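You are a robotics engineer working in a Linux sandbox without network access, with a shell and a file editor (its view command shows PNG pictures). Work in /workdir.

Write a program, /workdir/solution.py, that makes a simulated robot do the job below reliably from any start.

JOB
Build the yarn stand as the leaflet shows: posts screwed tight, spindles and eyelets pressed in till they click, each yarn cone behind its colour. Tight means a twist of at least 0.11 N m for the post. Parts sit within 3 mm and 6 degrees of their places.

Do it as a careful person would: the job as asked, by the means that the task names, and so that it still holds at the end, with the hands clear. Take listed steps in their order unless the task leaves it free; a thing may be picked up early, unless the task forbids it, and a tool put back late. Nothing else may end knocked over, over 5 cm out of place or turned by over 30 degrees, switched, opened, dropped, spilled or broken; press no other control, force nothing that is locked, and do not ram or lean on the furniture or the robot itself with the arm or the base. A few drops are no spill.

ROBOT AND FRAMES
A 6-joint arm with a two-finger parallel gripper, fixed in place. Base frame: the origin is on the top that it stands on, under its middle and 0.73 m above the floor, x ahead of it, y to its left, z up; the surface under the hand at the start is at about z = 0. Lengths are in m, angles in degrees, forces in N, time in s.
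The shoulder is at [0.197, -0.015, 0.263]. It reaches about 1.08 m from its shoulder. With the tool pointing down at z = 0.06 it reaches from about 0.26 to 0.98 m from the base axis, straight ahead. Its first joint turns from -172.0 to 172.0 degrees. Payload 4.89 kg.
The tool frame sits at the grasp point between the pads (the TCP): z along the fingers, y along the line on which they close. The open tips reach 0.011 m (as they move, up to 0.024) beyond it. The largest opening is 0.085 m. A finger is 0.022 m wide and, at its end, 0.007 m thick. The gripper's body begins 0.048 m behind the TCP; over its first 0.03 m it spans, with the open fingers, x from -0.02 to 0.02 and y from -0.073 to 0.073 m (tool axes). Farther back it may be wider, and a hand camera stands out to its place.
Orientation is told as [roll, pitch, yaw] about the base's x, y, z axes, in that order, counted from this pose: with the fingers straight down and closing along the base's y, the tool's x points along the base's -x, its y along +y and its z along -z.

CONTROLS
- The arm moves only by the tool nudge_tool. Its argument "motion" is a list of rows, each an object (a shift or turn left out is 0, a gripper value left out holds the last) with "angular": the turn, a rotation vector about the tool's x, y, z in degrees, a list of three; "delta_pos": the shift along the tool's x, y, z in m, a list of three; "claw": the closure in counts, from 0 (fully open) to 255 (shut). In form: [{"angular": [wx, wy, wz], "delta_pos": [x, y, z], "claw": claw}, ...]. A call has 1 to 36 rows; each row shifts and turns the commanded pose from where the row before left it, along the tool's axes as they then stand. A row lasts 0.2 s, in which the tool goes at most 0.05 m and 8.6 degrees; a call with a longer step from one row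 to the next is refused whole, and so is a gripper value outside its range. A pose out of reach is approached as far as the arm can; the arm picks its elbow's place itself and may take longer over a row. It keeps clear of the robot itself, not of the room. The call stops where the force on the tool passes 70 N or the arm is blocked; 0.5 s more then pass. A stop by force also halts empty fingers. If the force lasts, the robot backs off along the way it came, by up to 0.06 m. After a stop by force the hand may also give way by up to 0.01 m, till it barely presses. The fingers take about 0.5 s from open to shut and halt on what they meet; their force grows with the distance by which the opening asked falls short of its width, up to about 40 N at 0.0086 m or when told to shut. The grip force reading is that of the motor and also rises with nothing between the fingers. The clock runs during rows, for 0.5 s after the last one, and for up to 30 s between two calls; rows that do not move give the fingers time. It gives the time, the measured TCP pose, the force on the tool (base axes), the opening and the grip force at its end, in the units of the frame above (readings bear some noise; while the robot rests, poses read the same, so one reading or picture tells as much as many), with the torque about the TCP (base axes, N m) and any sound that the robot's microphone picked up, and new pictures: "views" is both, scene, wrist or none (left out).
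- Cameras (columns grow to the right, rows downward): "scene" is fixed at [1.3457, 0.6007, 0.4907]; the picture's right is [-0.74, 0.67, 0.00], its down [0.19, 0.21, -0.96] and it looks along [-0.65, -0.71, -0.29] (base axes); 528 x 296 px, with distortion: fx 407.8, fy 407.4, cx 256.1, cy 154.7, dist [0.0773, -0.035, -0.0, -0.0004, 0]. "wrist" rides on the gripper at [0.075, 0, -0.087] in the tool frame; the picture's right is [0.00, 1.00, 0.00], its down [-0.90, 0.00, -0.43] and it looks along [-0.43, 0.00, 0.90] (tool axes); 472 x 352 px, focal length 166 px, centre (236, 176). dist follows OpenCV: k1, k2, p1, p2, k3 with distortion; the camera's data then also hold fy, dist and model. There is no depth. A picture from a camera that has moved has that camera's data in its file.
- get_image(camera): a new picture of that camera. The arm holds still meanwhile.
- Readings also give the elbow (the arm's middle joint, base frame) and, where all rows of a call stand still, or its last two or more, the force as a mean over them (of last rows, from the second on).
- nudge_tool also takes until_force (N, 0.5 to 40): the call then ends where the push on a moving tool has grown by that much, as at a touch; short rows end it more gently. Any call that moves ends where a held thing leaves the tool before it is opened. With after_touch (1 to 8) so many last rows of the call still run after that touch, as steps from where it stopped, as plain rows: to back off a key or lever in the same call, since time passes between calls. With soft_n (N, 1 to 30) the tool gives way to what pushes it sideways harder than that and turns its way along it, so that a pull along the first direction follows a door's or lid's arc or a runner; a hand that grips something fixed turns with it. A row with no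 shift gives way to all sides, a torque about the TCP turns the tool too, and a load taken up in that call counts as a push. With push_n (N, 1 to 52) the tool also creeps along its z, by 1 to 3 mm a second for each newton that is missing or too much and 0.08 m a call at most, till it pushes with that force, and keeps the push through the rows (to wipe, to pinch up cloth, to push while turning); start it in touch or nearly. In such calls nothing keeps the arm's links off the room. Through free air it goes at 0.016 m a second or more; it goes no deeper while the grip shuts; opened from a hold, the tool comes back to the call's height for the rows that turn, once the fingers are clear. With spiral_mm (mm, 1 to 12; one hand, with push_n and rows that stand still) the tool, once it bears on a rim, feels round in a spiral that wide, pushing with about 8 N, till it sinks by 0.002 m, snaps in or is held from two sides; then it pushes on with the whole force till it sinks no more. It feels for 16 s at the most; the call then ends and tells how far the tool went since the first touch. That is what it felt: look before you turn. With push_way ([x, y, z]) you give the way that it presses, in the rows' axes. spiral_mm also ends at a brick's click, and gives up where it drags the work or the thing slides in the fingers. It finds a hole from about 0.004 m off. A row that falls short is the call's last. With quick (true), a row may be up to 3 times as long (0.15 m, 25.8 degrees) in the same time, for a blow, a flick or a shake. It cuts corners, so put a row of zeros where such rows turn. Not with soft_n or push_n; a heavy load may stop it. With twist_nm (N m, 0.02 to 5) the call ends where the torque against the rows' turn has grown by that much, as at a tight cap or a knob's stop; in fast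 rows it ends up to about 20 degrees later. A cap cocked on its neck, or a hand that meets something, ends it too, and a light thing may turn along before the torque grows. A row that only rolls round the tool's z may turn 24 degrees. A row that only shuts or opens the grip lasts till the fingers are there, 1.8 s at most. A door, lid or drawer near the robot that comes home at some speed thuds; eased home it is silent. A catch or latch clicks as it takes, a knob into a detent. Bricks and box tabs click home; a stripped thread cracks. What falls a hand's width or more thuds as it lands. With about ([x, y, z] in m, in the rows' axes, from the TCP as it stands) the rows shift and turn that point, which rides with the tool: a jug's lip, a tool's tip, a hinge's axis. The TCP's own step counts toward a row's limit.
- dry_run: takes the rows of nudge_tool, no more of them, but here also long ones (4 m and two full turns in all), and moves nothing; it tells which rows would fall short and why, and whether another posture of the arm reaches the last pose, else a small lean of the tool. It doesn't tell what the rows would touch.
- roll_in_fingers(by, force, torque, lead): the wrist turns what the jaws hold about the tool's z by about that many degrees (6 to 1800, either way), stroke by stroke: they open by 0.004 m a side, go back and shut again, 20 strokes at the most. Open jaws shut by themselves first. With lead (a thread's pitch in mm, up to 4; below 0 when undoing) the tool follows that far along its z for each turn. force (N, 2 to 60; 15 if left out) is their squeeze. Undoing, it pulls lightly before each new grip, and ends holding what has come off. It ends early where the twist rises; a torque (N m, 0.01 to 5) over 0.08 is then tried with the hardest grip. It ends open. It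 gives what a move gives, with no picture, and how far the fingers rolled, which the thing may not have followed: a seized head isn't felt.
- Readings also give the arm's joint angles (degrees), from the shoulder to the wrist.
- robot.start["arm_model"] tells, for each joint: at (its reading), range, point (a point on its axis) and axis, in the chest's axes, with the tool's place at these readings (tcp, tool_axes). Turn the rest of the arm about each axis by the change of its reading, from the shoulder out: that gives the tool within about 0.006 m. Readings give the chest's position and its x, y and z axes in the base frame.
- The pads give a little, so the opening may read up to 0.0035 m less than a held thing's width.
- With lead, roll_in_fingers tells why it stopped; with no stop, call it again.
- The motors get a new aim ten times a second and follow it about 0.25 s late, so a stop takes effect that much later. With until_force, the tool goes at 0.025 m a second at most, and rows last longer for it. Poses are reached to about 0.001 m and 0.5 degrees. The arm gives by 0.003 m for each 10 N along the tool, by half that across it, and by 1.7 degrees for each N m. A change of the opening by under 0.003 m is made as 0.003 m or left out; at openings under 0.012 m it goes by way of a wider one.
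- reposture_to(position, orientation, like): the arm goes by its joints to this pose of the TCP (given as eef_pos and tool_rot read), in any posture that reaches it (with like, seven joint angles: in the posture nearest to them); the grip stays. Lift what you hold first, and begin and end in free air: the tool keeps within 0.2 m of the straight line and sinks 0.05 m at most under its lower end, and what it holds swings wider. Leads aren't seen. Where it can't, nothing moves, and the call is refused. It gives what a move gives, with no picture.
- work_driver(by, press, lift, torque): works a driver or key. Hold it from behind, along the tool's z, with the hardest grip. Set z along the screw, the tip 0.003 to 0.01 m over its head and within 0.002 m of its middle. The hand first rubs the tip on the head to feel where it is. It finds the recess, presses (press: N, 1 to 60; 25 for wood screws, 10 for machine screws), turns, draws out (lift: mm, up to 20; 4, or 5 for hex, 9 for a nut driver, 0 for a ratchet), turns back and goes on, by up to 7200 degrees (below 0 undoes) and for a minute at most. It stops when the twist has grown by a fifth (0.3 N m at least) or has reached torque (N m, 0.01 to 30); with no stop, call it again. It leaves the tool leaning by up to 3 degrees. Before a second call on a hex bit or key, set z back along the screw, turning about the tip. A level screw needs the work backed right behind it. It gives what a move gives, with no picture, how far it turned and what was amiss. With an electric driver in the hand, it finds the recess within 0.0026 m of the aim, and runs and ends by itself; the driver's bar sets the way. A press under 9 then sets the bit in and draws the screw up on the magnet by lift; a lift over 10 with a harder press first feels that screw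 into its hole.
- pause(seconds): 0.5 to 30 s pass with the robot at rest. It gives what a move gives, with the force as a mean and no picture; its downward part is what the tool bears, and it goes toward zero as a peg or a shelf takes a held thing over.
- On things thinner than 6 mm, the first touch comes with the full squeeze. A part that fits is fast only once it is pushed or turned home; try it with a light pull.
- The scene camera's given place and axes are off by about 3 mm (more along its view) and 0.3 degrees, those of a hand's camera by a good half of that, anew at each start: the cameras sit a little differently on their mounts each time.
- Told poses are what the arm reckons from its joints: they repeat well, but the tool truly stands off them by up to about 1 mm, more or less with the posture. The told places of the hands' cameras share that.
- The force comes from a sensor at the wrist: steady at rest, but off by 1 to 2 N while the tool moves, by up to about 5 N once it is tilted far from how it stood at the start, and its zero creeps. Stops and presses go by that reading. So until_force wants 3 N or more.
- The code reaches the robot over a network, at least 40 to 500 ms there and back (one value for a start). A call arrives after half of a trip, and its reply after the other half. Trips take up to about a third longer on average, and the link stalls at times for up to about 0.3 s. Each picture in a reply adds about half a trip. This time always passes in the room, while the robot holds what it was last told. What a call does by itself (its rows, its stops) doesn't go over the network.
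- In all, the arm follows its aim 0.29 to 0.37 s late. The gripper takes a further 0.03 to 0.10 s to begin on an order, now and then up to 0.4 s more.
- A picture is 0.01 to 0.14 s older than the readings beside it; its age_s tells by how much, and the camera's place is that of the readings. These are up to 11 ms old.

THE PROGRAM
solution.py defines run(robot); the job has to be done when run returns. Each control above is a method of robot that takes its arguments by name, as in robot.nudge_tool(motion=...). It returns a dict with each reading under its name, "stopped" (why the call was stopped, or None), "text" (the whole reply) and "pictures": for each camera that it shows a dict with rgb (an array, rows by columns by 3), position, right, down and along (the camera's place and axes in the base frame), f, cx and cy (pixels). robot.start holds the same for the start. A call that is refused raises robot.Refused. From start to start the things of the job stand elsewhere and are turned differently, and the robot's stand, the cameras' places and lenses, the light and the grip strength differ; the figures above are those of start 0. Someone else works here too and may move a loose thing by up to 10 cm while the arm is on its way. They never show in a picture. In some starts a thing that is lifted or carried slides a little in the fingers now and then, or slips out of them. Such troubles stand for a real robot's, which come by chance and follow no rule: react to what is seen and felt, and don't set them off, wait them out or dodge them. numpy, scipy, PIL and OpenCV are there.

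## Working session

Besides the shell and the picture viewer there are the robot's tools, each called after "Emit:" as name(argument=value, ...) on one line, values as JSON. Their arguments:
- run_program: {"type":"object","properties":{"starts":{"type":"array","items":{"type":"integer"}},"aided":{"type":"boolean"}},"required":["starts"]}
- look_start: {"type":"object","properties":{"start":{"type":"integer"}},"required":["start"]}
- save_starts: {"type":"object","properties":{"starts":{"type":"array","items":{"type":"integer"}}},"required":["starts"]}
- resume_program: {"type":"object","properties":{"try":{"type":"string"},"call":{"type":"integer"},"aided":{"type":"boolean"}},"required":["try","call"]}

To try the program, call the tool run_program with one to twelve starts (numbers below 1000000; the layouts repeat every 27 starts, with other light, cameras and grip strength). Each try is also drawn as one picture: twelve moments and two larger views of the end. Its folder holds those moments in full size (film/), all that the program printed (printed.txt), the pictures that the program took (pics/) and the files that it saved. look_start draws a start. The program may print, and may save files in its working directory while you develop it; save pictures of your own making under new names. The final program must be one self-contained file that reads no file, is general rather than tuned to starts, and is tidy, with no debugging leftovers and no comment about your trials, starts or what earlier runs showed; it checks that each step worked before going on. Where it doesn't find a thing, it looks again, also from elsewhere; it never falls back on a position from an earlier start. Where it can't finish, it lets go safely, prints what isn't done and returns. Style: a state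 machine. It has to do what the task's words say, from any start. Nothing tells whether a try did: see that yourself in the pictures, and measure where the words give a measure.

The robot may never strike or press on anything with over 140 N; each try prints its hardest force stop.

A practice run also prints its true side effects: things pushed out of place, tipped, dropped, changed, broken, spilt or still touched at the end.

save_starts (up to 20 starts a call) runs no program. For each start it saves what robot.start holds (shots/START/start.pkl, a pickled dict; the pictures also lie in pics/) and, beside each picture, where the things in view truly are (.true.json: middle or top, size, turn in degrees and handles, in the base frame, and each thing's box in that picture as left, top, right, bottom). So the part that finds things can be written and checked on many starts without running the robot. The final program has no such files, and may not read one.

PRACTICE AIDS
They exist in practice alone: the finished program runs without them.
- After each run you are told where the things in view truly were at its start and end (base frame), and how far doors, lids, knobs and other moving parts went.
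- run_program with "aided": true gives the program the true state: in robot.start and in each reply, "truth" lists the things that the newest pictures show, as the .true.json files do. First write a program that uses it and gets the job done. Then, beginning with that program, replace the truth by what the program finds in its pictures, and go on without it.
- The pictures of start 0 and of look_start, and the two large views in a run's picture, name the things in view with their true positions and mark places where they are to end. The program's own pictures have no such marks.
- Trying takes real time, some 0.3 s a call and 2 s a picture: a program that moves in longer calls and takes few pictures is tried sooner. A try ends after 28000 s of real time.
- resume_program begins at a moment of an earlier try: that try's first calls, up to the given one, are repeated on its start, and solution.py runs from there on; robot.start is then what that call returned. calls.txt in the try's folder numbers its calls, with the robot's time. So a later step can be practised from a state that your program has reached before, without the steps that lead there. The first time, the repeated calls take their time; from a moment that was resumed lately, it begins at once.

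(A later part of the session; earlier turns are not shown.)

```bash
cd /workdir && wc -l dev/src/*.py && cat dev/src/h_job.py
```

```text
   131 dev/src/a_geometry.py
   199 dev/src/b_shapes.py
   279 dev/src/c_vision.py
   186 dev/src/d_search.py
   192 dev/src/d_strays.py
   174 dev/src/e_arm.py
   481 dev/src/f_plan.py
   368 dev/src/g_bench.py
   688 dev/src/h_job.py
    56 dev/src/z_debug.py
  2754 total


# ---------------------------------------------------------------- the job

ATTEMPTS = 14               # for each step
TIGHT = 0.16                # N m; safely over the 0.11 that a post needs
HARDEST_PRESS = 52
CLICKING = (SPINDLE, EYELET)
# Where to try for a hole, from its measured middle.
PROBES = [np.zeros(3)] * 2 + [turn(Z, start + a) @ (radius * X)
                              for radius, start in ((0.0011, 0), (0.0019, 30), (0.0022, 0), (0.0032, 30))
                              for a in (0, 180, 60, 240, 120, 300)]


class State(Enum):
    SURVEY = auto()
    NEXT_STEP = auto()
    FIND = auto()
    SHOVE = auto()
    TAKE = auto()
    SET_DOWN = auto()
    LAY_OUT = auto()
    TURN_OVER = auto()
    CARRY = auto()
    INSERT = auto()
    SCREW = auto()
    PRESS = auto()
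    LOWER = auto()
    CHECK = auto()
    TAMP = auto()
    RETRY = auto()
    FINISH = auto()
    DONE = auto()


AFTER_ERROR = {State.SURVEY: State.FINISH, State.RETRY: State.FINISH, State.FINISH: State.DONE}


class Trouble(Exception):
    """A step went wrong, and has to be begun again."""


@dataclass(eq=False)
class Step:
    shape: object
    place: float                # along the base
    colour: str = ''
    attempts: int = 0
    fastened: bool = False
    thing: Thing = None         # the part, once it has been seen at its place

    def __str__(self):
        where = f'{self.place * 1000:+.0f} mm from the middle of the base'
        return f'{self.colour} {self.shape.name} at {where}'.strip()

    @property
    def seat(self):
        return Pose((self.place, 0, HANDLING[self.shape].seat))


class Job:
    def __init__(self, robot):
        self.arm = Arm(robot)
        self.bench = Bench(self.arm)
        self.steps = None           # what is left to do
        self.thing = None           # the part that the first of them is about
        self.grasp = None           # how it is taken
        self.push = None            # or else how it is shoved
        self.grip = None            # its pose in the tool's frame while it is held, as last measured
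        self.first_grip = None      # the same as it was taken, or after it last slid
        self.held_opening = 0
        self.spin = Pose()          # its turn about its own axis at its seat
        self.lost = None            # where it was when it got lost
        self.trouble, self.trouble_in, self.doubts = '', None, []

    def run(self):
        state = State.SURVEY
        while state is not State.DONE:
            print(f'{self.arm.time:6.1f} {state.name}', self.step if state is State.FIND else '')  # DBG
            try:
                state = debug_state(self, state)  # DBG
                state = getattr(self, state.name.lower())()
            except Trouble as trouble:
                print('   TROUBLE', trouble)  # DBG
                print(f'Beginning again on the {self.step}: {trouble}.')
                self.trouble, self.trouble_in = str(trouble), state
                state = State.RETRY
            except (self.arm.robot.Refused, ValueError, IndexError, cv2.error) as error:
                print('   ERROR', __import__('traceback').format_exc())  # DBG
                self.trouble = f'a move or a measurement failed ({error})'
                state = AFTER_ERROR.get(state, State.RETRY)
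            save_notes(self)  # DBG

    @property
    def step(self):
        return self.steps[0]

    @property
    def how(self):
        return HANDLING[self.step.shape]

    # -------------------------------------------------- finding and taking a part

    def survey(self):
        if not any(self.bench.survey() for _ in range(3)):
            self.trouble = 'the base and its colour labels were not found'
            return State.FINISH
        outer_first = sorted(CONE_PLACES, key=lambda u: -abs(u))
        self.steps = [Step(POST, u) for u in POST_PLACES]
        self.steps += [Step(shape, u) for shape in (SPINDLE, HOLDER) for u in outer_first]
        # The cones come up twice: they are looked over before the bar shuts them in.
        self.steps += 2 * [Step(CONE, u, colour) for u, colour in zip(CONE_PLACES, self.bench.labels)]
        self.steps += [Step(BAR, 0)] + [Step(EYELET, u) for u in CONE_PLACES]
        self.steps = debug_steps(self)  # DBG
        return State.NEXT_STEP

    def next_step(self):
        if not self.steps:
            return State.FINISH
        self.thing, self.step.thing = self.step.thing, None
        if self.thing is None:
            return State.FIND
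        self.thing.pose, self.thing.built_in = self.bench.pose_of(self.thing), False
        self.bench.look_at(self.thing.middle, 0.17)
        return State.CHECK

    def find(self):
        """Picks a part for this step and measures it from close above."""
        step, lost, self.lost = self.step, self.lost is not None, None
        for thing in self.bench.prospects(step.shape, step.colour, self.thing, lost):
            if self.hemmed_in(thing):
                if self.postpone():
                    return State.NEXT_STEP
                self.thing, self.push = thing, plan_shove(thing, self.bench.obstacles(thing), self.arm.roll)
                if self.push:
                    return State.SHOVE
            if self.close_in(thing):
                self.thing = thing
                return State.TAKE
        if self.postpone():
            return State.NEXT_STEP
        step.attempts += 3
        raise Trouble(f'no {step.colour or "loose"} {step.shape.name} was found within reach')

    def hemmed_in(self, thing):
        """Tells whether a part that is in no rack lacks room for the hand, or is too far off."""
        if thing.quality < LIKELY or self.bench.is_racked(thing):
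            return False
        if thing.misses > 1 or not self.choose_grasp(thing, 0.025):
            return True
        room = room_for(self.grasp.pose, Load(self.grasp.opening), self.bench.obstacles(thing))
        return room < (0.004 if thing.shape is EYELET else 0.001)

    def postpone(self):
        """Puts a cone off till after the other loose ones, which may be in its way. Tells whether it could."""
        others = {step for step in self.steps if step.shape is CONE and step.thing is None} - {self.step}
        if self.step.shape is not CONE or not others or self.step.attempts > 3:
            return False
        self.step.attempts += 1
        self.steps.insert(max(map(self.steps.index, others)), self.steps.pop(0))
        return True

    def shove(self):
        """Pushes a part that can't be taken where it is into the open, to be found anew."""
        arm, (_, tool, shift) = self.arm, self.push
        back = -0.04 * tool.axis
        print('   shove', tool.p, tool.axis, shift)  # DBG
        if self.bench.travel(tool.shifted(back), Load(0), 0):
            if arm.feel(-back, 5) and distance_between(arm.pose, tool) > 0.005:
                self.bench.barred.append(tool)
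            else:
                arm.feel(shift, 6)
            print('   shoved', (arm.pose.p - tool.p) * 1000, arm.force)  # DBG
            arm.move(within_reach(arm.aim.shifted(back - 0.004 * unit(shift))), stride=0.015)
        self.lost = self.thing.middle
        raise Trouble(f'the {self.thing.shape.name} is hemmed in')

    def hover(self, thing, gap):
        """The pose on the way into the grasp with the fingertips that far from the part."""
        grasp = self.grasp
        return within_reach(backed_off(grasp.pose, grasp.opening, thing.shape, grasp.part, gap))

    def choose_grasp(self, thing, gap):
        """Plans how to take a part. Tells whether there is a way that the arm can follow."""
        obstacles = self.bench.obstacles(thing)
        for _ in range(10):
            grasp = plan_grasp(thing, obstacles, self.arm.roll)
            if grasp is None:
                break
            self.grasp = grasp
            print('   grasp value %.4f tilt %.0f op %.3f roll %.0f span %.3f' % (grasp.value, angle(grasp.pose.axis, -Z), grasp.opening, *posture(grasp.pose)[1:]))  # DBG
            if self.bench.can_travel(self.hover(thing, gap), grasp.pose, Load(grasp.opening)):
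                return True
            obstacles.barred.append(grasp.pose)
        return False

    def close_in(self, thing):
        """Brings the open hand over a part, following it if it has moved. Tells whether it is there."""
        arm, bench = self.arm, self.bench
        gap = 0.2 if thing.shape is BAR else 0.025
        for _ in range(7):
            if not self.choose_grasp(thing, gap):
                return False
            if not bench.travel(self.hover(thing, gap), Load(self.grasp.opening), self.grasp.opening):
                continue
            view, before = arm.look(), thing.pose
            if not bench.refit(thing, view):
                if not bench.look_again(thing, view):
                    bench.things.remove(thing)
                    return False
            elif gap < 0.1 and np.linalg.norm(thing.pose.p - before.p) < 0.006 \
                    and angle(thing.pose.axis, before.axis) < 8:
                self.follow_part(thing)
                return True
            else:
                gap = 0.025
        return False

    def follow_part(self, thing):
        """Keeps the grasp as it is, at the part's newly measured pose."""
        old, new = self.grasp.part, thing.pose
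        if thing.shape is BAR:
            new = min((new @ spin for spin in spins(BAR)), key=lambda pose: angle(pose.R[:, 0], old.R[:, 0]))
        else:
            new = Pose(new.p, swing(old.axis, new.axis) @ old.R)
        self.grasp.part = thing.pose = new

    def seize(self):
        """Puts the fingers round the part and closes them."""
        arm, bench, thing, grasp = self.arm, self.bench, self.thing, self.grasp
        if not arm.move(self.hover(thing, 0.006), stride=0.005, until_force=7) \
                or arm.feel(grasp.pose.p - arm.aim.p, 7):
            clear = arm.pose.shifted((tip_reach(grasp.width) - tip_reach(grasp.opening) + 0.001) * Z)
            if np.linalg.norm(clear.p - grasp.pose.p) > np.clip(0.16 * thing.shape.height, 0.0035, 0.006):
                bench.barred.append(arm.pose)
                thing.misses += 1
                raise Trouble('the fingers met something on their way down')
            arm.move(clear)
        for _ in range(2):
            if bench.refit(thing, arm.look()):
                self.follow_part(thing)
            miss = (arm.pose.p - grasp.pose.p) * [1, 1, 0]
            print('   grasp miss', (arm.pose.p - grasp.pose.p) * 1000)  # DBG
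            if np.linalg.norm(miss) < 0.0012:
                break
            arm.move(arm.aim.shifted(-miss), until_force=7)
        arm.grip(max(grasp.width - self.how.squeeze, 0))
        arm.rest()
        if has_fallen(thing.pose) and arm.opening > self.how.squeeze:
            arm.grip(arm.opening - self.how.squeeze - 0.001)
            arm.rest()
        print('   gripped %.4f of %.4f %.1f' % (arm.opening, grasp.width, arm.squeeze), arm.force, arm.torque)  # DBG
        if abs(arm.opening - grasp.width) > max(0.0045, 0.17 * grasp.width):
            arm.grip(grasp.opening)
            arm.move(self.hover(thing, 0.025), stride=0.015)
            self.lost = thing.middle
            raise Trouble(f'the fingers did not close on the {thing.shape.name}')
        self.grip = self.first_grip = centred(arm.pose.inverse() @ thing.pose, grasp.pinch)
        self.held_opening = arm.opening

    def take(self):
        """Takes the part and lifts it a little."""
        arm, thing = self.arm, self.thing
        self.seize()
        lowest = thing.pose(thing.shape.skin)[:, 2].min()
        lift = max([np.clip(RACK_TOP + 0.008 - lowest, 0.016, 0.022)]
                   + [tip[2] + 0.01 - lowest for tip in self.bench.tips_in(thing)])
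        arm.move(arm.aim.shifted(lift * Z), stride=0.008)
        self.require_hold()
        if thing.shape is BAR and self.step.attempts < ATTEMPTS - 4 and self.bench.is_upturned(thing):
            return State.LAY_OUT
        if has_fallen(thing.pose) and (self.how.standing or not self.grasp.can_stand):
            return State.SET_DOWN
        return State.CARRY

    # -------------------------------------------------- bringing it to its place

    def require_hold(self):
        if self.arm.lost_hold or self.arm.opening < self.held_opening - 0.0035:
            self.thing.pose, self.grip = self.arm.pose @ self.grip, None
            self.lost = self.thing.middle
            raise Trouble(f'the {self.thing.shape.name} slipped out of the fingers')

    def load(self):
        return Load(self.arm.opening, self.thing.shape, self.grip)

    def bring(self, goal):
        """Travels to the goal with the part in the hand. Tells whether it got there."""
        arrived = self.bench.travel(within_reach(goal), self.load(), but=[self.thing])
        self.require_hold()
        return arrived

    def measure_grip(self):
        """Measures the part in the fingers. Gives the picture."""
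        self.require_hold()
        view, thing = self.arm.look(), self.thing
        grip, quality, moved = fit_in_hand(view, thing.shape, self.first_grip, self.grasp.pinch)
        note(self.arm, 'hand', view, thing.shape, view.tool @ grip, quality, view.tool @ self.first_grip)  # DBG
        if quality > 0.3:
            self.grip = grip
        if quality > PLAUSIBLE and moved:
            self.first_grip = grip
        thing.pose = view.tool @ self.grip
        return view

    def put_down(self, pose):
        """Sets the held part down at a pose and lets go of it."""
        if self.bring((pose @ self.grip.inverse()).shifted(0.022 * Z)):
            self.measure_grip()
            self.arm.move((pose @ self.grip.inverse()).shifted(0.016 * Z), until_force=4)
            self.arm.feel(-0.024 * Z, 4, stride=0.002)
            self.require_hold()
            self.let_go()

    def set_down(self):
        """Stands a fallen part up on a free spot, or lays it down first, to take it anew."""
        bench, thing = self.bench, self.thing
        obstacles = bench.obstacles(thing)
        for _ in range(6):
            pose = plan_setting_down(thing, self.grip, self.grasp.opening, obstacles, self.arm.roll)
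            if pose is None:
                break
            tool = pose @ self.grip.inverse()
            if bench.can_travel(tool.shifted(0.022 * Z), tool, self.load(), [thing]):
                self.put_down(pose)
            if self.grip is None:
                if not bench.examine(thing):
                    self.lost = thing.middle
                    raise Trouble(f'the {thing.shape.name} did not stay where it was put')
                self.step.attempts += 1
                return State.FIND
< truncated lines 343-386 >
...0, arm.look().number)  # DBG
        self.grip = arm.pose.inverse() @ grasp.part
        self.let_go()
        bar.shades = ()
        self.step.attempts += 1
        return State.FIND

    def look_while_holding(self):
        """Measures the part in the fingers and the place that it goes to, in one picture."""
        bench, view = self.bench, self.measure_grip()
        bench.refit_base([view])
        if self.step.shape is EYELET:
            bench.refit_built_in(bench.bar(), view)

    def seat(self):
        """Where the part of this step belongs."""
        seat = self.bench.base @ self.step.seat
        if self.step.shape is EYELET:
            holes = self.bench.pose_of(self.bench.bar())([(u, 0, -EYELET_PIN) for u in CONE_PLACES])
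            return Pose(min(holes, key=lambda hole: np.linalg.norm(hole - seat.p)), seat.R)
        return seat

    def tool_for(self, height, offset=0):
        """The tool's pose with the held part that high over its seat."""
        return (self.seat() @ self.spin @ self.grip.inverse()).shifted(height * Z + offset)

    def height(self):
        """How high the held part is over its seat."""
        return self.arm.pose(self.grip.p)[2] - self.seat().p[2]

    def obstacles_at_seat(self):
        """The obstacles other than this step's part and those that it sits on."""
        return self.bench.obstacles(self.thing, *(
            t for t in self.bench.things
            if t.built_in and t.shape is not BAR and abs(t.pose.p[0] - self.step.place) < 0.01))

    def carry(self):
        """Brings the part over its seat, turned so that the hand has room there."""
        thing, refused = self.thing, []
        for _ in range(10):
            obstacles = self.obstacles_at_seat()
            obstacles.barred += refused
            spin = plan_placing(self.seat(), thing.shape, self.grip, self.grasp.opening, obstacles,
                                self.arm.roll)
            if spin is None:
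                break
            self.spin = spin
            planned = self.tool_for(0)
            over = self.tool_for(max(self.how.entry + 0.035, 0.1))
            if not self.bench.can_travel(within_reach(over), planned, self.load(), [thing]):
                refused.append(planned)
            elif self.bring(over):
                self.look_while_holding()
                if distance_between(self.tool_for(0), planned) < 0.008:
                    return State.INSERT
        raise Trouble(f'the {thing.shape.name} could not be brought to its place')

    def line_up(self, offset):
        """Comes down to just over the rim, steering the part's foot by the measured pose."""
        arm, entry = self.arm, self.how.entry
        trim = np.zeros(3)
        for gap in (0.008, 0.0055, 0.0035):
            arm.move(self.tool_for(entry + gap, offset + trim), stride=0.01)
            self.require_hold()
            miss = (self.seat().p + offset - arm.pose(self.grip.p)) * [1, 1, 0]
            print('   line up', miss[:2] * 1000, end='')  # DBG
            trim += np.clip(0.8 * miss, -0.001, 0.001)
        print()  # DBG

    def insert(self):
        """Sets the part into its hole or onto its pin, trying round about if it lands on the rim."""
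        arm, how = self.arm, self.how
        arm.clicked = False
        for offset in PROBES:
            for _ in range(3):
                arm.move(self.tool_for(how.entry + 0.012), stride=0.02)
                before = self.tool_for(0)
                self.look_while_holding()
                if distance_between(self.tool_for(0), before) < 0.003:
                    break
            self.line_up(offset)
            for force in (4, 7):
                if self.height() > how.inside:
                    arm.feel(-(self.height() - how.inside + 0.007) * Z, force, stride=0.0015)
                    self.require_hold()
                    print('   probe', offset[:2] * 1000, 'height %.1f' % (self.height() * 1000), 'miss', (self.seat().p - arm.pose(self.grip.p))[:2] * 1000, arm.force)  # DBG
            if self.height() < how.inside:
                shape = self.step.shape
                return State.SCREW if shape is POST else State.PRESS if shape in CLICKING else State.LOWER
            arm.move(arm.aim.shifted(0.006 * Z), stride=0.003)
        raise Trouble(f'the {self.thing.shape.name} does not go in')

    # -------------------------------------------------- fastening it

    def turn_post(self, degrees, rate, **options):
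        """Turns the held post clockwise about its own axis, by rate degrees a row."""
        arm, count = self.arm, int(degrees / rate) + 1
        axis = Pose(arm.aim(self.grip.p) if rate < 8.6 else arm.aim.p)
        about = -Z if rate < 8.6 else arm.aim.axis
        poses = [axis @ Pose(R=turn(about, degrees * i / count)) @ axis.inverse() @ arm.aim
                 for i in range(1, count + 1)]
        before = arm.roll
        if arm.follow(poses, **options) and 'push_n' in options:
            arm.aim = arm.aim.shifted((arm.pose.p[2] - arm.aim.p[2] - GIVE * options['push_n']) * Z)
        print('   turned %.0f' % (arm.roll - before), 'z %.1f' % (self.height() * 1000), arm.force, arm.torque, (arm.stopped or '')[:40])  # DBG
        return arm.roll - before

    def regrip_post(self, foot):
        """Opens, turns the hand upright and back as far as it goes, and takes the post again."""
        arm, how = self.arm, self.how
        self.grip = Pose((0, 0, how.tips + tip_reach(how.width)), DOWN)
        self.grasp = Grasp(Pose(foot), self.grip.inverse(), how.width, how.width + 0.02)
        centre = pointing(foot + self.grip.p[2] * Z, yaw_of(arm.aim))
        arm.grip(how.width + 0.012)
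        poses = between(arm.aim, arm.aim.shifted(max(centre.p[2] - arm.aim.p[2], 0) * Z))
        poses += between(poses[-1], centre)
        back = ROLL_LIMIT - 3 + posture(centre)[1]
        count = int(back / 23) + 1
        poses += [centre @ Pose(R=turn(Z, -back * i / count)) for i in range(1, count + 1)]
        arm.follow(poses)
        arm.grip(0)
        arm.rest()
        self.held_opening = how.width
        self.require_hold()

    def screw(self):
        """Turns the post in, fast at first and slowly towards the end, till it resists enough."""
        arm, turned = self.arm, 0
        foot = self.seat().p if self.grip is None else arm.pose(self.grip.p)

        def foot_now():
            return np.r_[foot[:2], self.seat().p[2] + max(0.0037 - turned / 360 * 0.001, 0)]

        if self.grip is None or angle(arm.aim.axis, -Z) > 15:
            self.regrip_post(foot_now())
        while turned < 2400 and not self.step.fastened:
            if ROLL_LIMIT - arm.roll < 60:
                self.regrip_post(foot_now())
            room = ROLL_LIMIT - 3 - arm.roll
            rate = 8 if turned == 0 else 22 if turned + 60 < 1280 else 6
            turned += max(self.turn_post(min(room, 35 * rate, 1280 - turned if rate == 22 else room), rate,
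                                         push_n=4, twist_nm=0.1 if rate < 7 else 0.14), 10)
            self.require_hold()
            if arm.stopped:
                if ROLL_LIMIT - arm.roll < 45:
                    self.regrip_post(foot_now())
                self.step.fastened = self.tighten()
        print('   total turn %.0f' % turned)  # DBG
        return State.CHECK

    def tighten(self):
        """Turns on in small steps, reading the twist at rest. Tells whether the post is tight."""
        twists = []
        for _ in range(20):
            self.turn_post(2, 2.5)
            twists.append(self.arm.torque[2])
            if len(twists) >= 3 and (np.median(twists[-3:]) > TIGHT or min(twists[-2:]) > 1.3 * TIGHT):
                return True
            if len(twists) >= 6 and max(twists[-3:]) < 0.06:
                break
        return False

    def push_home(self, hardest):
        """Pushes down harder and harder till something clicks or that force is reached; eases off."""
        arm = self.arm
        start, rest = arm.aim, arm.force[2]
        for depth in np.arange(0.004, 0.028, 0.0025):
            if arm.clicked or arm.stopped and depth > 0.005 or arm.force[2] - rest > hardest - 6:
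                break
            arm.move(start.shifted(-depth * Z), stride=0.002)
            print('   press %.1f' % (depth * 1000), 'z %.1f' % ((arm.pose.p[2] - start.p[2]) * 1000), arm.force, arm.clicked)  # DBG
        arm.move(arm.aim.shifted(max(arm.force[2] - rest - 2, 0) * GIVE * Z), stride=0.004)

    def press(self):
        """Presses the held part in till it clicks."""
        if angle(self.arm.aim.axis, -Z) < 37:
            self.push_home(HARDEST_PRESS)
        self.step.fastened = self.arm.clicked
        return State.CHECK

    def lower(self):
        """Slides the part down its spindle or tenons till it sits."""
        arm = self.arm
        for force in (6, 9, 12, 12):
            if self.height() > 0.012:
                arm.feel(-(self.height() - 0.004) * Z, force)
                self.require_hold()
            if self.height() <= 0.012:
                arm.feel(-(self.height() + 0.003) * Z, force, stride=0.002)
                self.require_hold()
            print('   lowered', 'height %.1f' % (self.height() * 1000), arm.force, arm.torque)  # DBG
            if self.height() < 0.002:
                break
        return State.CHECK

    def reach_top(self, opening):
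        """Brings the fingertips just over the top of the part at its seat, or raises Trouble."""
        thing, tool = self.thing, None
        top = np.r_[self.seat().p[:2], thing.pose(thing.shape.skin)[:, 2].max()]
        for _ in range(3):
            tool = plan_touching(top, opening, self.obstacles_at_seat(), self.arm.roll)
            over = tool.shifted(max(top[2] + 0.012, self.seat().p[2] + self.how.entry + 0.012) * Z - top[2] * Z)
            if self.bench.travel(over, Load(opening), opening):
                return
        raise Trouble(f'the top of the {thing.shape.name} is out of reach')

    def tamp(self):
        """Presses a part that is not yet home with the fingertips."""
        arm, step = self.arm, self.step
        self.reach_top(0.015 if step.shape is HOLDER else 0)
        over, arm.clicked = arm.aim, False
        arm.feel(-0.1 * Z, 5, stride=0.004)
        self.push_home(HARDEST_PRESS if step.shape in CLICKING else 16)
        arm.move(over.shifted(0.02 * Z), stride=0.02)
        if step.shape in CLICKING and not (step.fastened or arm.clicked) and step.attempts > 1:
            self.doubts.append(f'No click was heard from the {step}.')
        step.fastened = step.fastened or arm.clicked or step.attempts > 1
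        arm.grip(0.05)
        return State.CHECK

    # -------------------------------------------------- checking, and what to do about trouble

    def let_go(self):
        """Opens the fingers and draws them back, clear of the part."""
        arm, thing, opening = self.arm, self.thing, self.grasp.opening
        thing.pose, self.grip = arm.pose @ self.grip, None
        arm.grip(opening)
        arm.move(within_reach(backed_off(arm.aim, opening, thing.shape, thing.pose, 0.025)), stride=0.015)

    def leave_part(self):
        """Lowers what the hand may still hold onto whatever is below, and lets go."""
        if self.grip is not None:
            self.arm.feel(-self.load().lowest(self.arm.aim) * Z, 4)
            self.let_go()

    def check(self):
        """Lets go, and sees whether the part sits where it belongs."""
        arm, bench, thing, step = self.arm, self.bench, self.thing, self.step
        if self.grip is not None:
            self.let_go()
        views, home = [arm.look()], False
        for bearing in (None, 0, 180):
            if bearing is not None:
                heading = np.degrees(np.arctan2(bench.base.R[1, 1], bench.base.R[0, 1]))
                views.append(bench.look_at(thing.middle, 0.17, heading + bearing))
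            bench.refit_base(views[-1:])
            seat = self.seat() @ self.spin
            pose, quality = fit_on_seat(views, thing.shape, seat, self.how.entry, bench.parts(thing))
            note(self.arm, 'check', views[-1], thing.shape, pose, quality, seat)  # DBG
            home = quality > 0.36 and np.linalg.norm(pose.p - seat.p) < 0.0028
            if home:
                break
        if quality < 0.36:
            self.lost = thing.middle
            step.fastened = False
            raise Trouble(f'the {thing.shape.name} is not at its place')
        if home and (step.fastened or step.shape not in CLICKING + (POST,)):
            thing.pose, thing.built_in, step.thing = bench.base.inverse() @ seat, True, thing
            self.steps.pop(0)
            return State.NEXT_STEP
        thing.pose, self.trouble = pose, f'the {thing.shape.name} does not go home'
        step.attempts += 1
        if step.attempts >= ATTEMPTS:
            return State.FINISH
        if step.shape is not POST:
            return State.TAMP
        step.fastened = False
        self.reach_top(0.04)
        return State.SCREW

    def retry(self):
        """Frees the hand after some trouble, and begins the step again."""
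        arm, step, thing = self.arm, self.step, self.thing
        step.attempts += 1
        if self.grip is not None:
            arm.move(arm.aim.shifted(0.012 * Z), stride=0.004)
            for _ in range(3):
                if self.grip is not None:
                    self.put_down(self.grasp.part)
            self.leave_part()
        elif self.lost is None and thing in self.bench.things:
            arm.grip(self.grasp.opening)
            arm.move(within_reach(arm.aim.shifted(-0.04 * arm.aim.axis)), stride=0.015)
        if debug_skip(self): return State.NEXT_STEP  # DBG
        if step.attempts >= ATTEMPTS:
            return State.FINISH
        if self.lost is not None:
            if 'slipped' in self.trouble and np.linalg.norm((self.lost - self.seat().p)[:2]) < 0.015:
                self.lost = None
                arm.grip(self.grasp.opening)
                arm.move(within_reach(backed_off(arm.aim, arm.opening, thing.shape, thing.pose, 0.025)))
                return State.CHECK
            self.bench.things.remove(thing)
        if self.trouble_in in (State.CARRY, State.INSERT, State.CHECK):
            self.bench.find_stand_again()
        return State.FIND

    def finish(self):
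        """Tells how far the job got, and moves the hand clear."""
        if self.steps == []:
            print('The yarn stand is built.')
        else:
            print(f'Stopped, because {self.trouble}. Not done:')
            for step in dict.fromkeys(s for s in self.steps if s.thing is None) if self.steps else ['everything']:
                print(f'  {step}')
        for doubt in self.doubts:
            print(doubt)
        self.leave_part()
        self.bench.look_from(pointing(self.arm.aim.p * [1, 1, 0] + 0.33 * Z, yaw_of(self.arm.aim)))
        return State.DONE


def run(robot):
    Job(robot).run()
```

```bash
cd /workdir && cat dev/src/b_shapes.py && cat dev/src/c_vision.py
```

```text
# ---------------------------------------------------------------- the parts of the kit

class Round:
    """A solid of revolution about z, with its foot at the origin."""

    def __init__(self, name, outline, rims):
        self.name = name
        self.radii, self.heights = np.array(outline, float).T
        self.radius, self.height = self.radii.max(), self.heights[-1]
        self.middle = self.height / 2 * Z
        self.rims = joined([circle((0, 0, h), r, int(np.clip(r * 2600, 12, 40))) for r, h in rims])
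        levels = np.unique(np.r_[self.heights, np.arange(0, self.height, 0.012)])
        self.skin = np.concatenate([circle((0, 0, h), self.radius_at(h), 8)[0] for h in levels])

    def radius_at(self, h):
        return np.interp(h, self.heights, self.radii)

    def distance(self, points):
        h = points[..., 2]
        side = np.hypot(points[..., 0], points[..., 1]) - self.radius_at(h)
        end = np.maximum(-h, h - self.height)
        outside = np.hypot(np.maximum(side, 0), np.maximum(end, 0))
        return outside + np.minimum(np.maximum(side, end), 0)

    def blocks(self, points, eye):
        way = unit(eye - points)
        nearest = np.sum((Z * self.height / 2 - points) * way, axis=1)
        reach = self.height / 2 + self.radius
        along = np.maximum(nearest[:, None] + np.linspace(-reach, reach, 48), 0.002)
        samples = points[:, None] + along[..., None] * way[:, None]
        return self.distance(samples).min(axis=1) < -0.0004

    def edges(self, eye):
        """Points and tangents of the rims and of the outline that show from the eye."""
        pieces = [self.rims]
        away, bearing = np.hypot(eye[0], eye[1]), np.arctan2(eye[1], eye[0])
        for r0, r1, h0, h1 in zip(self.radii, self.radii[1:], self.heights, self.heights[1:]):
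            cosine = (r0 + (r1 - r0) / max(h1 - h0, 1e-6) * (eye[2] - h0)) / max(away, 1e-6)
            if h1 - h0 < 0.005 or abs(cosine) > 0.95:
                continue
            for side in (bearing + np.arccos(cosine), bearing - np.arccos(cosine)):
                out = np.array([np.cos(side), np.sin(side), 0])
                spacing = max(0.003, self.height / 28)
                pieces.append(line(r0 * out + h0 * Z, r1 * out + h1 * Z, spacing))
        points, tangents = joined(pieces)
        shows = ~self.blocks(points, eye)
        return points[shows], tangents[shows]


class Box:
    """A block between two corners."""

    def __init__(self, low, high):
        self.low, self.high = np.array(low), np.array(high)

    def distance(self, points):
        return box_distance(points, self.low, self.high)

    def blocks(self, points, eye):
        return box_blocks(points, eye, self.low + 0.0005, self.high - 0.0005)


class Board(Box):
    """A flat box with marks on its top face, which lies at z = 0."""

    def __init__(self, name, low, high, marks=(), spacing=0.012):
        super().__init__(low, high)
        self.name, self.middle = name, (self.low + self.high) / 2
        _, self.radius, self.height = (self.high - self.low) * [1, 0.5, 1]
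        self.lines = joined(rectangle(low, high, 0, spacing) + list(marks)
                            + rectangle(low, high, low[2], 1.5 * spacing))
        self.skin = np.concatenate([joined(rectangle(low, high, z, 0.007))[0] for z in (low[2], 0)])

    def edges(self, eye):
        shows = ~self.blocks(self.lines[0], eye)
        return self.lines[0][shows], self.lines[1][shows]


class Assembly:
    """Shapes that move as one, each at its pose in a common frame."""

    def __init__(self, members):
        self.members = members

    def edges(self, eye):
        pieces = [(pose, *shape.edges(pose.local(eye))) for shape, pose in self.members]
        return joined([(pose(points), tangents @ pose.R.T) for pose, points, tangents in pieces])


def nearest(points, solids):
    """The distance of each point from the nearest of some shapes at their poses."""
    return np.min([shape.distance(pose.local(points)) for shape, pose in solids], axis=0)


def ground_height(points, ground):
    """The height of the topmost of some level boxes under each point."""
    heights = np.zeros(points.shape[:-1])
    for box, pose in ground:
        local = pose.local(points) * [1, 1, 0] + box.high[2] * Z
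        heights = np.maximum(heights, (box.distance(local) < 1e-6) * pose(local)[..., 2])
    return heights


def has_fallen(pose):
    return angle(pose.axis, Z) > 40


def resting(shape, R, place):
    """The pose of a shape in that attitude on a level top, with its middle over the place."""
    lowest = (shape.skin @ R.T)[:, 2].min()
    return Pose(place - (R @ shape.middle) * [1, 1, 0] - lowest * Z, R)


POST_PLACES = (0.168, -0.168)                   # along the base and the bar, from their middle
CONE_PLACES = (0.105, 0.035, -0.035, -0.105)
LABEL_OFFSET = 0.050                            # from the row of holes to the colour labels
EYELET_PIN = 0.0088                             # the length of an eyelet under its head
MAT_TOP, RACK_TOP, BASE_TOP = 0.008, 0.020, 0.030

BASE = Board(
    'base', (-0.1905, -0.043, -0.022), (0.1905, 0.067, 0),
    [circle((u, 0, 0), 0.004, 12) for u in CONE_PLACES]
    + [circle((u, 0, 0), 0.003, 10) for u in POST_PLACES]
    + [side for u in CONE_PLACES for side in rectangle(
        (u - 0.0305, LABEL_OFFSET - 0.012), (u + 0.0305, LABEL_OFFSET + 0.012), 0, 0.004, 0.003)],
    spacing=0.02)
BAR = Board(
    'guide bar', (-0.185, -0.015, -0.014), (0.185, 0.015, 0),
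    [circle((u, 0, 0), 0.0063, 18) for u in CONE_PLACES]
    + [circle((u, 0, 0), 0.005, 14) for u in POST_PLACES], spacing=0.008)
POST = Round(
    'post', [(0.003, 0), (0.003, 0.0085), (0.0102, 0.0086), (0.0101, 0.1485), (0.0048, 0.1486),
             (0.0048, 0.1655), (0.0035, 0.1668)],
    [(0.0102, 0.0086), (0.010, 0.1483), (0.0048, 0.1488), (0.0035, 0.1668)])
SPINDLE = Round(
    'spindle', [(0.004, 0), (0.004, 0.0109), (0.0059, 0.011), (0.0059, 0.0885), (0.0035, 0.094)],
    [(0.0059, 0.011), (0.0035, 0.094)])
HOLDER = Round(
    'cone holder', [(0.022, 0), (0.022, 0.008), (0.0133, 0.0081), (0.0099, 0.038)],
    [(0.022, 0.001), (0.022, 0.008), (0.0098, 0.038), (0.0066, 0.038)])
CONE = Round(
    'yarn cone', [(0.0265, 0), (0.0272, 0.0045), (0.0236, 0.0405), (0.0188, 0.077), (0.0101, 0.0771),
                  (0.0094, 0.0847)],
    [(0.0272, 0.0045), (0.0185, 0.077), (0.0094, 0.0847), (0.0078, 0.0847)])
EYELET = Round(
    'eyelet', [(0.006, 0), (0.006, 0.0087), (0.0109, 0.0088), (0.0109, 0.0168), (0.0092, 0.019)],
    [(0.006, 0), (0.0027, 0), (0.0109, 0.0088), (0.0109, 0.0168), (0.0092, 0.019), (0.0028, 0.019)])


# ---------------------------------------------------------------- the hand

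FULL_OPENING = 0.0851
DOWN = np.diag([-1.0, 1.0, -1.0])
CAMERA_MOUNT = Pose((0.075, 0, -0.087), np.array([[0, 1, 0], [-0.9026, 0, -0.4305],
                                                  [-0.4305, 0, 0.9026]]).T)


def tip_reach(opening):
    """How far the fingertips lie beyond the TCP."""
    sine = opening / 0.110 - 0.115
    return 0.055 * np.sqrt(1 - sine ** 2) - 0.0305


BODY_BOXES = [((-0.020, -0.040, -0.100), (0.020, 0.040, -0.048)),        # the palm
              ((-0.030, -0.030, -0.130), (0.030, 0.030, -0.098)),
              ((-0.038, -0.016, -0.130), (0.038, 0.016, -0.098)),
              ((-0.052, -0.018, -0.116), (-0.028, 0.018, -0.079)),
              ((0.030, -0.012, -0.126), (0.075, 0.012, -0.100)),        # the camera and its bracket
              ((0.068, -0.030, -0.116), (0.101, 0.030, -0.080))]


def finger_boxes(opening):
    """Boxes in the tool frame that cover the fingers and their links, the tips first."""
    tip, inner = tip_reach(opening), opening / 2
    boxes = []
    for half, near, far, z0, z1 in ((0.011, inner, inner + 0.008, tip - 0.020, tip),
                                    (0.011, inner, inner + 0.013, tip - 0.040, tip - 0.020),
                                    (0.008, inner + 0.002, inner + 0.043, -0.055, tip - 0.040),
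                                    (0.019, inner + 0.002, inner + 0.016, -0.055, tip - 0.049),
                                    (0.019, 0.010, 0.068 + 0.06 * opening, -0.095, -0.045)):
        boxes += [((-half, near, z0), (half, far, z1)), ((-half, -far, z0), (half, -near, z1))]
    return boxes


def lattice(low, high, spacing=np.inf):
    """Points all through a box, its corners among them."""
    steps = [np.linspace(a, b, int((b - a) / spacing) + 2) for a, b in zip(low, high)]
    return np.array(np.meshgrid(*steps)).reshape(3, -1).T


def centred(grip, height):
    """A part's pose in the tool's frame, after the fingers have closed on it at that height."""
    hinge = grip @ Pose(height * Z)
    across = Y * np.sign(hinge.R[1, 1])
    axis = unit(hinge.axis * [1, 0, 1])
    hinge = Pose(hinge.p * [1, 0, 1], np.array([np.cross(across, axis), across, axis]).T)
    return hinge @ Pose(-height * Z)


# ---------------------------------------------------------------- pictures

OPPONENT = np.array([[0.33, 0.34, 0.33], [1.1, -1.1, 0], [0.45, 0.45, -0.9]], np.float32)


class Camera:
    """The hand camera, and how it truly sits against the place that is told for it."""

    def __init__(self):
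        self.error = Pose()
        self.gains = None

    def balance(self, rgb):
        """Takes the colour cast out, as judged from the bright, plain parts of the first view."""
        if self.gains is None:
            pixels = rgb.reshape(-1, 3).astype(np.float32)
            top, low = pixels.max(axis=1), pixels.min(axis=1)
            plain = pixels[(low > 90) & (top < 245) & (top < 1.3 * low)]
            grey = np.median(plain / plain.mean(axis=1, keepdims=True), axis=0) if len(plain) else 1
            self.gains = np.float32(1 / grey)
        return rgb.astype(np.float32) * self.gains


class View:
    """One picture of the hand camera."""

    def __init__(self, picture, opening, camera):
        self.camera, self.opening = camera, opening
        axes = np.array([picture['right'], picture['down'], picture['along']], float).T
        self.told = Pose(picture['position'], Rotation.from_matrix(axes).as_matrix())
        self.tool = self.told @ CAMERA_MOUNT.inverse()
        self.focal, self.centre = picture['f'], np.array([picture['cx'], picture['cy']]) - 0.5
        self.rgb = camera.balance(picture['rgb'])
        self.size = np.array(self.rgb.shape[1::-1])
        self.contrast = cv2.GaussianBlur(self.rgb, (0, 0), 0.6) @ OPPONENT.T
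        self.gain = np.ones_like(self.rgb[..., 0])
        self.free = self.free_of_hand()
        self.colours = colour_classes(cv2.GaussianBlur(self.rgb, (0, 0), 0.6))

    @property
    def pose(self):
        return self.told @ self.camera.error

    def project(self, points, pose=None):
        q = (pose or self.pose).local(points)
        return self.focal * q[..., :2] / np.maximum(q[..., 2:], 1e-3) + self.centre

    def free_of_hand(self):
        mask = np.ones(self.rgb.shape[:2], np.uint8)
        eye = CAMERA_MOUNT @ self.camera.error
        for box in BODY_BOXES[:1] + finger_boxes(self.opening):
            corners = np.round(self.project(lattice(*box), eye)).astype(np.int32)
            cv2.fillConvexPoly(mask, cv2.convexHull(corners), 0)
        mask[[0, 1, -2, -1], :] = mask[:, [0, 1, -2, -1]] = 0
        return cv2.erode(mask, np.ones((3, 3), np.uint8)).astype(np.float32)

    @staticmethod
    def sample(image, pixels):
        """Values of an image at pixels of any array shape; zero outside."""
        flat = np.clip(pixels.reshape(-1, 2), -9, 9999).astype(np.float32)
        rows = np.pad(flat, ((0, 1024 - len(flat) % 1024), (0, 0))).reshape(-1, 1024, 2)
        values = cv2.remap(image, rows, None, cv2.INTER_LINEAR)
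        depth = image.shape[2:]
        return values.reshape((-1,) + depth)[:len(flat)].reshape(pixels.shape[:-1] + depth)

    def sees(self, points):
        return self.sample(self.free, self.project(points)) > 0.5

    def leave_out(self, solids):
        """Takes the pixels that these parts cover out of account; not the bar, as parts may lie on it."""
        for shape, pose in solids:
            points = pose(shape.skin)
            corners = np.round(self.project(points[self.pose.local(points)[:, 2] > 0.02])).astype(np.int32)
            if len(corners) and shape is not BAR:
                cv2.fillConvexPoly(self.free, cv2.convexHull(corners), 0)

    def compare(self, earlier, moves):
        """Keeps only what is new since an earlier picture from the same place.

        moves lead back from where things are now to where they were then.
        """
        rays = np.array([(x, y, 1) for x in (-0.6, 0.6) for y in (-0.4, 0.4)]) @ self.pose.R.T
        corners = self.pose.p + rays * (RACK_TOP - self.pose.p[2]) / rays[:, 2:]
        now, then = (np.dstack([np.log(cv2.GaussianBlur(v.rgb, (0, 0), 0.8) + 25), v.steepness])
                     for v in (self, earlier))
        cross = cv2.getStructuringElement(cv2.MORPH_CROSS, (3, 3))
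        change, rise = np.inf, np.inf
        for move in moves:
            warp = cv2.getPerspectiveTransform(np.float32(earlier.project(move(corners))),
                                               np.float32(self.project(corners)))
            before = cv2.warpPerspective(then, warp, tuple(self.size), borderMode=cv2.BORDER_REPLICATE)
            before[..., :3] += np.median((now - before)[self.free > 0, :3], axis=0)
            low, high = cv2.erode(before, cross), cv2.dilate(before, cross)
            change = np.minimum(change, np.abs(now - np.clip(now, low, high))[..., :3].max(axis=-1))
            rise = np.minimum(rise, np.maximum(now[..., 3] - 1.1 * high[..., 3], 0))
        self.colours['new'] = ramp(cv2.dilate(change, cross), 0.025, 0.07)
        self.gradients *= (3 * rise / (now[..., 3] + 1e-4))[..., None] ** 2

    def stress_faint_edges(self):
        """Makes more of edges where the picture is plain, so that a white part shows on a white table."""
        grain = cv2.medianBlur(np.uint8(np.clip(2000 * self.steepness, 1, 255)), 81) / np.float32(2000)
        self.gain = np.clip(0.035 / grain, 1, 3)
        self.gradients *= self.gain[..., None] ** 2

    @cached_property
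    def gradients(self):
        """The products xx, xy and yy of the relative contrast gradient at each pixel."""
        level = cv2.GaussianBlur(self.contrast[..., 0], (0, 0), 2)[..., None] + 40
        gy, gx = (2 * g / level for g in np.gradient(self.contrast, axis=(0, 1)))
        products = np.stack([(gx * gx).sum(-1), (gx * gy).sum(-1), (gy * gy).sum(-1)], axis=-1)
        return cv2.GaussianBlur(products, (0, 0), 0.6)

    @property
    def steepness(self):
        return np.sqrt(self.gradients[..., 0] + self.gradients[..., 2])

    def slopes(self, points, tangents):
        """How fast the picture changes across and along a tangent at each point, and whether it is seen."""
        pixels = self.project(points)
        tx, ty = np.moveaxis(unit(self.project(points + 1e-3 * tangents) - pixels), -1, 0)
        xx, xy, yy = np.moveaxis(self.sample(self.gradients, pixels), -1, 0)
        along = np.maximum(xx * tx * tx + 2 * xy * tx * ty + yy * ty * ty, 0)
        return np.sqrt(np.maximum(xx + yy - along, 0)), np.sqrt(along), self.sample(self.free, pixels)

    def edge_strength(self, points, tangents):
        """How clearly an edge runs through each point along its tangent, and whether it is seen."""
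        across, along, seen = self.slopes(points, tangents)
        return seen * ramp(across - along, 0.01, 0.16), seen


def colour_classes(rgb):
    """For each pixel, how much it looks like the kit's materials, from 0 to 1."""
    r, g, b = np.moveaxis(np.log(rgb + 6), -1, 0)
    warm, deep = r - g, g - b
    return {
        'new': np.ones_like(warm),
        'green': ramp(warm, -0.12, -0.30) * ramp(deep, -0.02, 0.06),
        'wood': ramp(warm, 0.16, 0.28) * ramp(warm, 1.05, 0.85) * ramp(deep - warm, 0.2, 0.0)
        * ramp(deep, -0.04, 0.06),
        'tan': ramp(warm, 0.01, 0.06) * ramp(deep - warm, -0.03, 0.03) * ramp(deep, 0.05, 0.12)
        * ramp(deep, 0.85, 0.62),
        'white': ramp(np.hypot(warm, deep), 0.26, 0.14) * ramp(rgb.mean(axis=-1), 70, 120),
        'metal': ramp(np.hypot(warm, deep), 0.20, 0.08) * ramp(rgb.mean(axis=-1), 50, 90),
        'red': ramp(warm, 0.7, 0.95) * ramp(deep, 0.2, 0.05),
        'yellow': ramp(deep, 0.55, 0.8) * ramp(warm, 0.6, 0.4),
        'black': ramp(rgb.mean(axis=-1), 80, 55) * ramp(np.hypot(warm, deep), 0.5, 0.3),
    }


def yarn_colour(views, points):
    """The name of the colour that the views show at these points."""
    pixels = np.concatenate([v.sample(v.rgb, v.project(points))[v.sees(points)] for v in views])
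    if not len(pixels):
        return ''
    r, g, b = np.median(pixels, axis=0) + 6
    if max(r / g, g / b) > 1.5:
        return 'red' if r / g > g / b else 'yellow'
    return 'white' if g > 92 else 'black'


def rim_shades(view, bar):
    """How light the far wall of each hole of the bar is, against the wood beyond it, where it shows aslant."""
    shades = []
    for hole in bar(np.outer(CONE_PLACES, X)):
        ray = hole - view.pose.p
        side = unit(np.cross(bar.axis, ray))
        points = (hole + np.outer([0.004, 0.0085], np.cross(side, bar.axis))[:, None]
                  + np.outer([-0.0015, 0, 0.0015], side))
        if 32 < angle(-ray, bar.axis) < 58 and np.linalg.norm(ray) < 0.24 and view.sees(points).all():
            wall, wood = view.sample(view.rgb[..., 0], view.project(points)).mean(axis=1) + 10
            shades.append(wall / wood)
    return tuple(shades)


def colour_of(views, shape, pose):
    """The colour of a yarn cone; other parts have none that matters."""
    return yarn_colour(views, pose(circle(0.077 * Z, 0.0145, 12)[0])) if shape is CONE else ''


# ---------------------------------------------------------------- fitting shapes to edges

class EdgeMatch:
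    """The edges that a view shows near those of a shape at a pose."""

    def __init__(self, view, shape, pose, others, reach):
        self.view = view
        eye = view.pose.p
        self.points, tangents = shape.edges(pose.local(eye))
        world = pose(self.points)
        shows = view.sees(world)
        in_picture = shows.sum()
        for other, other_pose in others:
            shows[shows] = ~other.blocks(other_pose.local(world[shows]), other_pose.local(eye))
        self.hidden = in_picture - shows.sum()
        self.points, world = self.points[shows], world[shows]
        pixels = view.project(world)
        along = unit(view.project(world + 1e-4 * tangents[shows] @ pose.R.T) - pixels)
        self.normals = along[:, ::-1] * [1, -1]

        offsets = np.arange(-reach - 1, reach + 1.01, 0.5)
        across = pixels[:, None] + offsets[:, None] * self.normals[:, None]
        profile = sum(view.sample(view.contrast, across + s * along[:, None]) for s in (-1, 0, 1)) / 3
        level = (profile[..., 0].mean(axis=1) + 40) / np.maximum(view.sample(view.gain, pixels), 1)
        slope = np.linalg.norm(profile[:, 2:] - profile[:, :-2], axis=-1) / level[:, None]
        offsets = offsets[1:-1]
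        left, middle, right = slope[:, :-2], slope[:, 1:-1], slope[:, 2:]
        peaks = np.where((middle >= left) & (middle > right), np.sqrt(middle), 0)
        best = np.argmax(peaks * np.exp(-0.5 * (offsets[1:-1] / (0.8 * reach)) ** 2), axis=1)
        pick = np.arange(len(best)), best
        bend = np.minimum(left[pick] - 2 * middle[pick] + right[pick], -1e-6)
        self.offsets = offsets[best + 1] + np.clip(0.25 * (left[pick] - right[pick]) / bend, -0.3, 0.3)
        self.weights = ramp(peaks[pick] ** 2, 0.015, 0.07)
        self.targets = pixels + self.offsets[:, None] * self.normals

    def misses(self, pose, camera_error=None):
        """Distances in pixels between the shape's edges at that pose and the matched ones."""
        eye = self.view.told @ (camera_error or self.view.camera.error)
        return np.sum((self.view.project(pose(self.points), eye) - self.targets) * self.normals, axis=1)


def robust_step(misses, weights, start, spread, scale):
    """Minimises the robust sum of misses(x) with a Gaussian prior of that spread about zero."""
    x = np.array(start, float)
    free = np.flatnonzero(spread > 0)
    probe = 1e-5 * np.eye(len(x))[free]
    error = misses(x)
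    slopes = np.stack([(misses(x + d) - error) / 1e-5 for d in probe], axis=1) * spread[free]
    change = np.zeros(len(free))
    for _ in range(5):
        w = weights * np.maximum(1 - ((error + slopes @ change) / scale) ** 2, 0) ** 2
        change = np.linalg.solve(slopes.T @ (w[:, None] * slopes) + np.eye(len(free)),
                                 -slopes.T @ (w * error) - x[free] / spread[free])
    x[free] += change * spread[free]
    return x


def agreement(matches, doubt=0.0):
    """The share of the model's edges that lie on an edge in the pictures; hidden ones count by doubt."""
    hits = np.concatenate([m.weights * ramp(np.abs(m.offsets), 1.2, 0.4) for m in matches])
    return float(hits.sum() / (len(hits) + 8 + doubt * sum(m.hidden for m in matches)))


def proof(views, shape, pose, others):
    """How surely the views show a shape at a pose."""
    return agreement([EdgeMatch(v, shape, pose, others, 1.5) for v in views], 0.4)


def fit(views, shape, prior, spread, others=(), reaches=(4, 3, 2, 1.5, 1.5), pivot=0.0, start=None):
    """Moves a shape onto the edges in the views. Gives its pose and the agreement, 0 to 1.

    spread tells how far it may be from the prior: along its x, y, z, and about them in degrees,
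    turning about the point at the height pivot. others are shapes and poses that may hide it.
    """
    spread = np.r_[spread[:3], np.radians(spread[3:])]
    hinge, back = prior @ Pose(pivot * Z), Pose(-pivot * Z)
    x = np.zeros(6) if start is None else np.r_[start[:3], np.radians(start[3:])]
    for reach in reaches:
        matches = [EdgeMatch(v, shape, hinge.stepped(x) @ back, others, reach) for v in views]
        x = robust_step(lambda y: np.concatenate([m.misses(hinge.stepped(y) @ back) for m in matches]),
                        np.concatenate([m.weights for m in matches]), x, spread, 0.9 * reach)
    pose = hinge.stepped(x) @ back
    return pose, agreement([EdgeMatch(v, shape, pose, others, 1.5) for v in views])


def calibrate(camera, views, base):
    """Finds the camera's mounting error together with the base's pose, from views all round it."""
    spread = np.r_[[0.003] * 3, np.radians([0.3] * 3), 0.01, 0.01, 0.0005, np.radians([0.1, 0.1, 3])]
    x = np.r_[Pose().step_to(camera.error), np.zeros(6)]
    for reach in (5, 4, 3, 2, 1.5, 1.5, 1.2):
        matches = [EdgeMatch(v, BASE, base.stepped(x[6:]), (), reach) for v in views]
        x = robust_step(
            lambda y: np.concatenate([m.misses(base.stepped(y[6:]), Pose().stepped(y[:6]))
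                                      for m in matches]),
            np.concatenate([m.weights for m in matches]), x, spread, 0.9 * reach)
        camera.error = Pose().stepped(x[:6])
    base = base.stepped(x[6:])
    return base, agreement([EdgeMatch(v, BASE, base, (), 1.5) for v in views])
```

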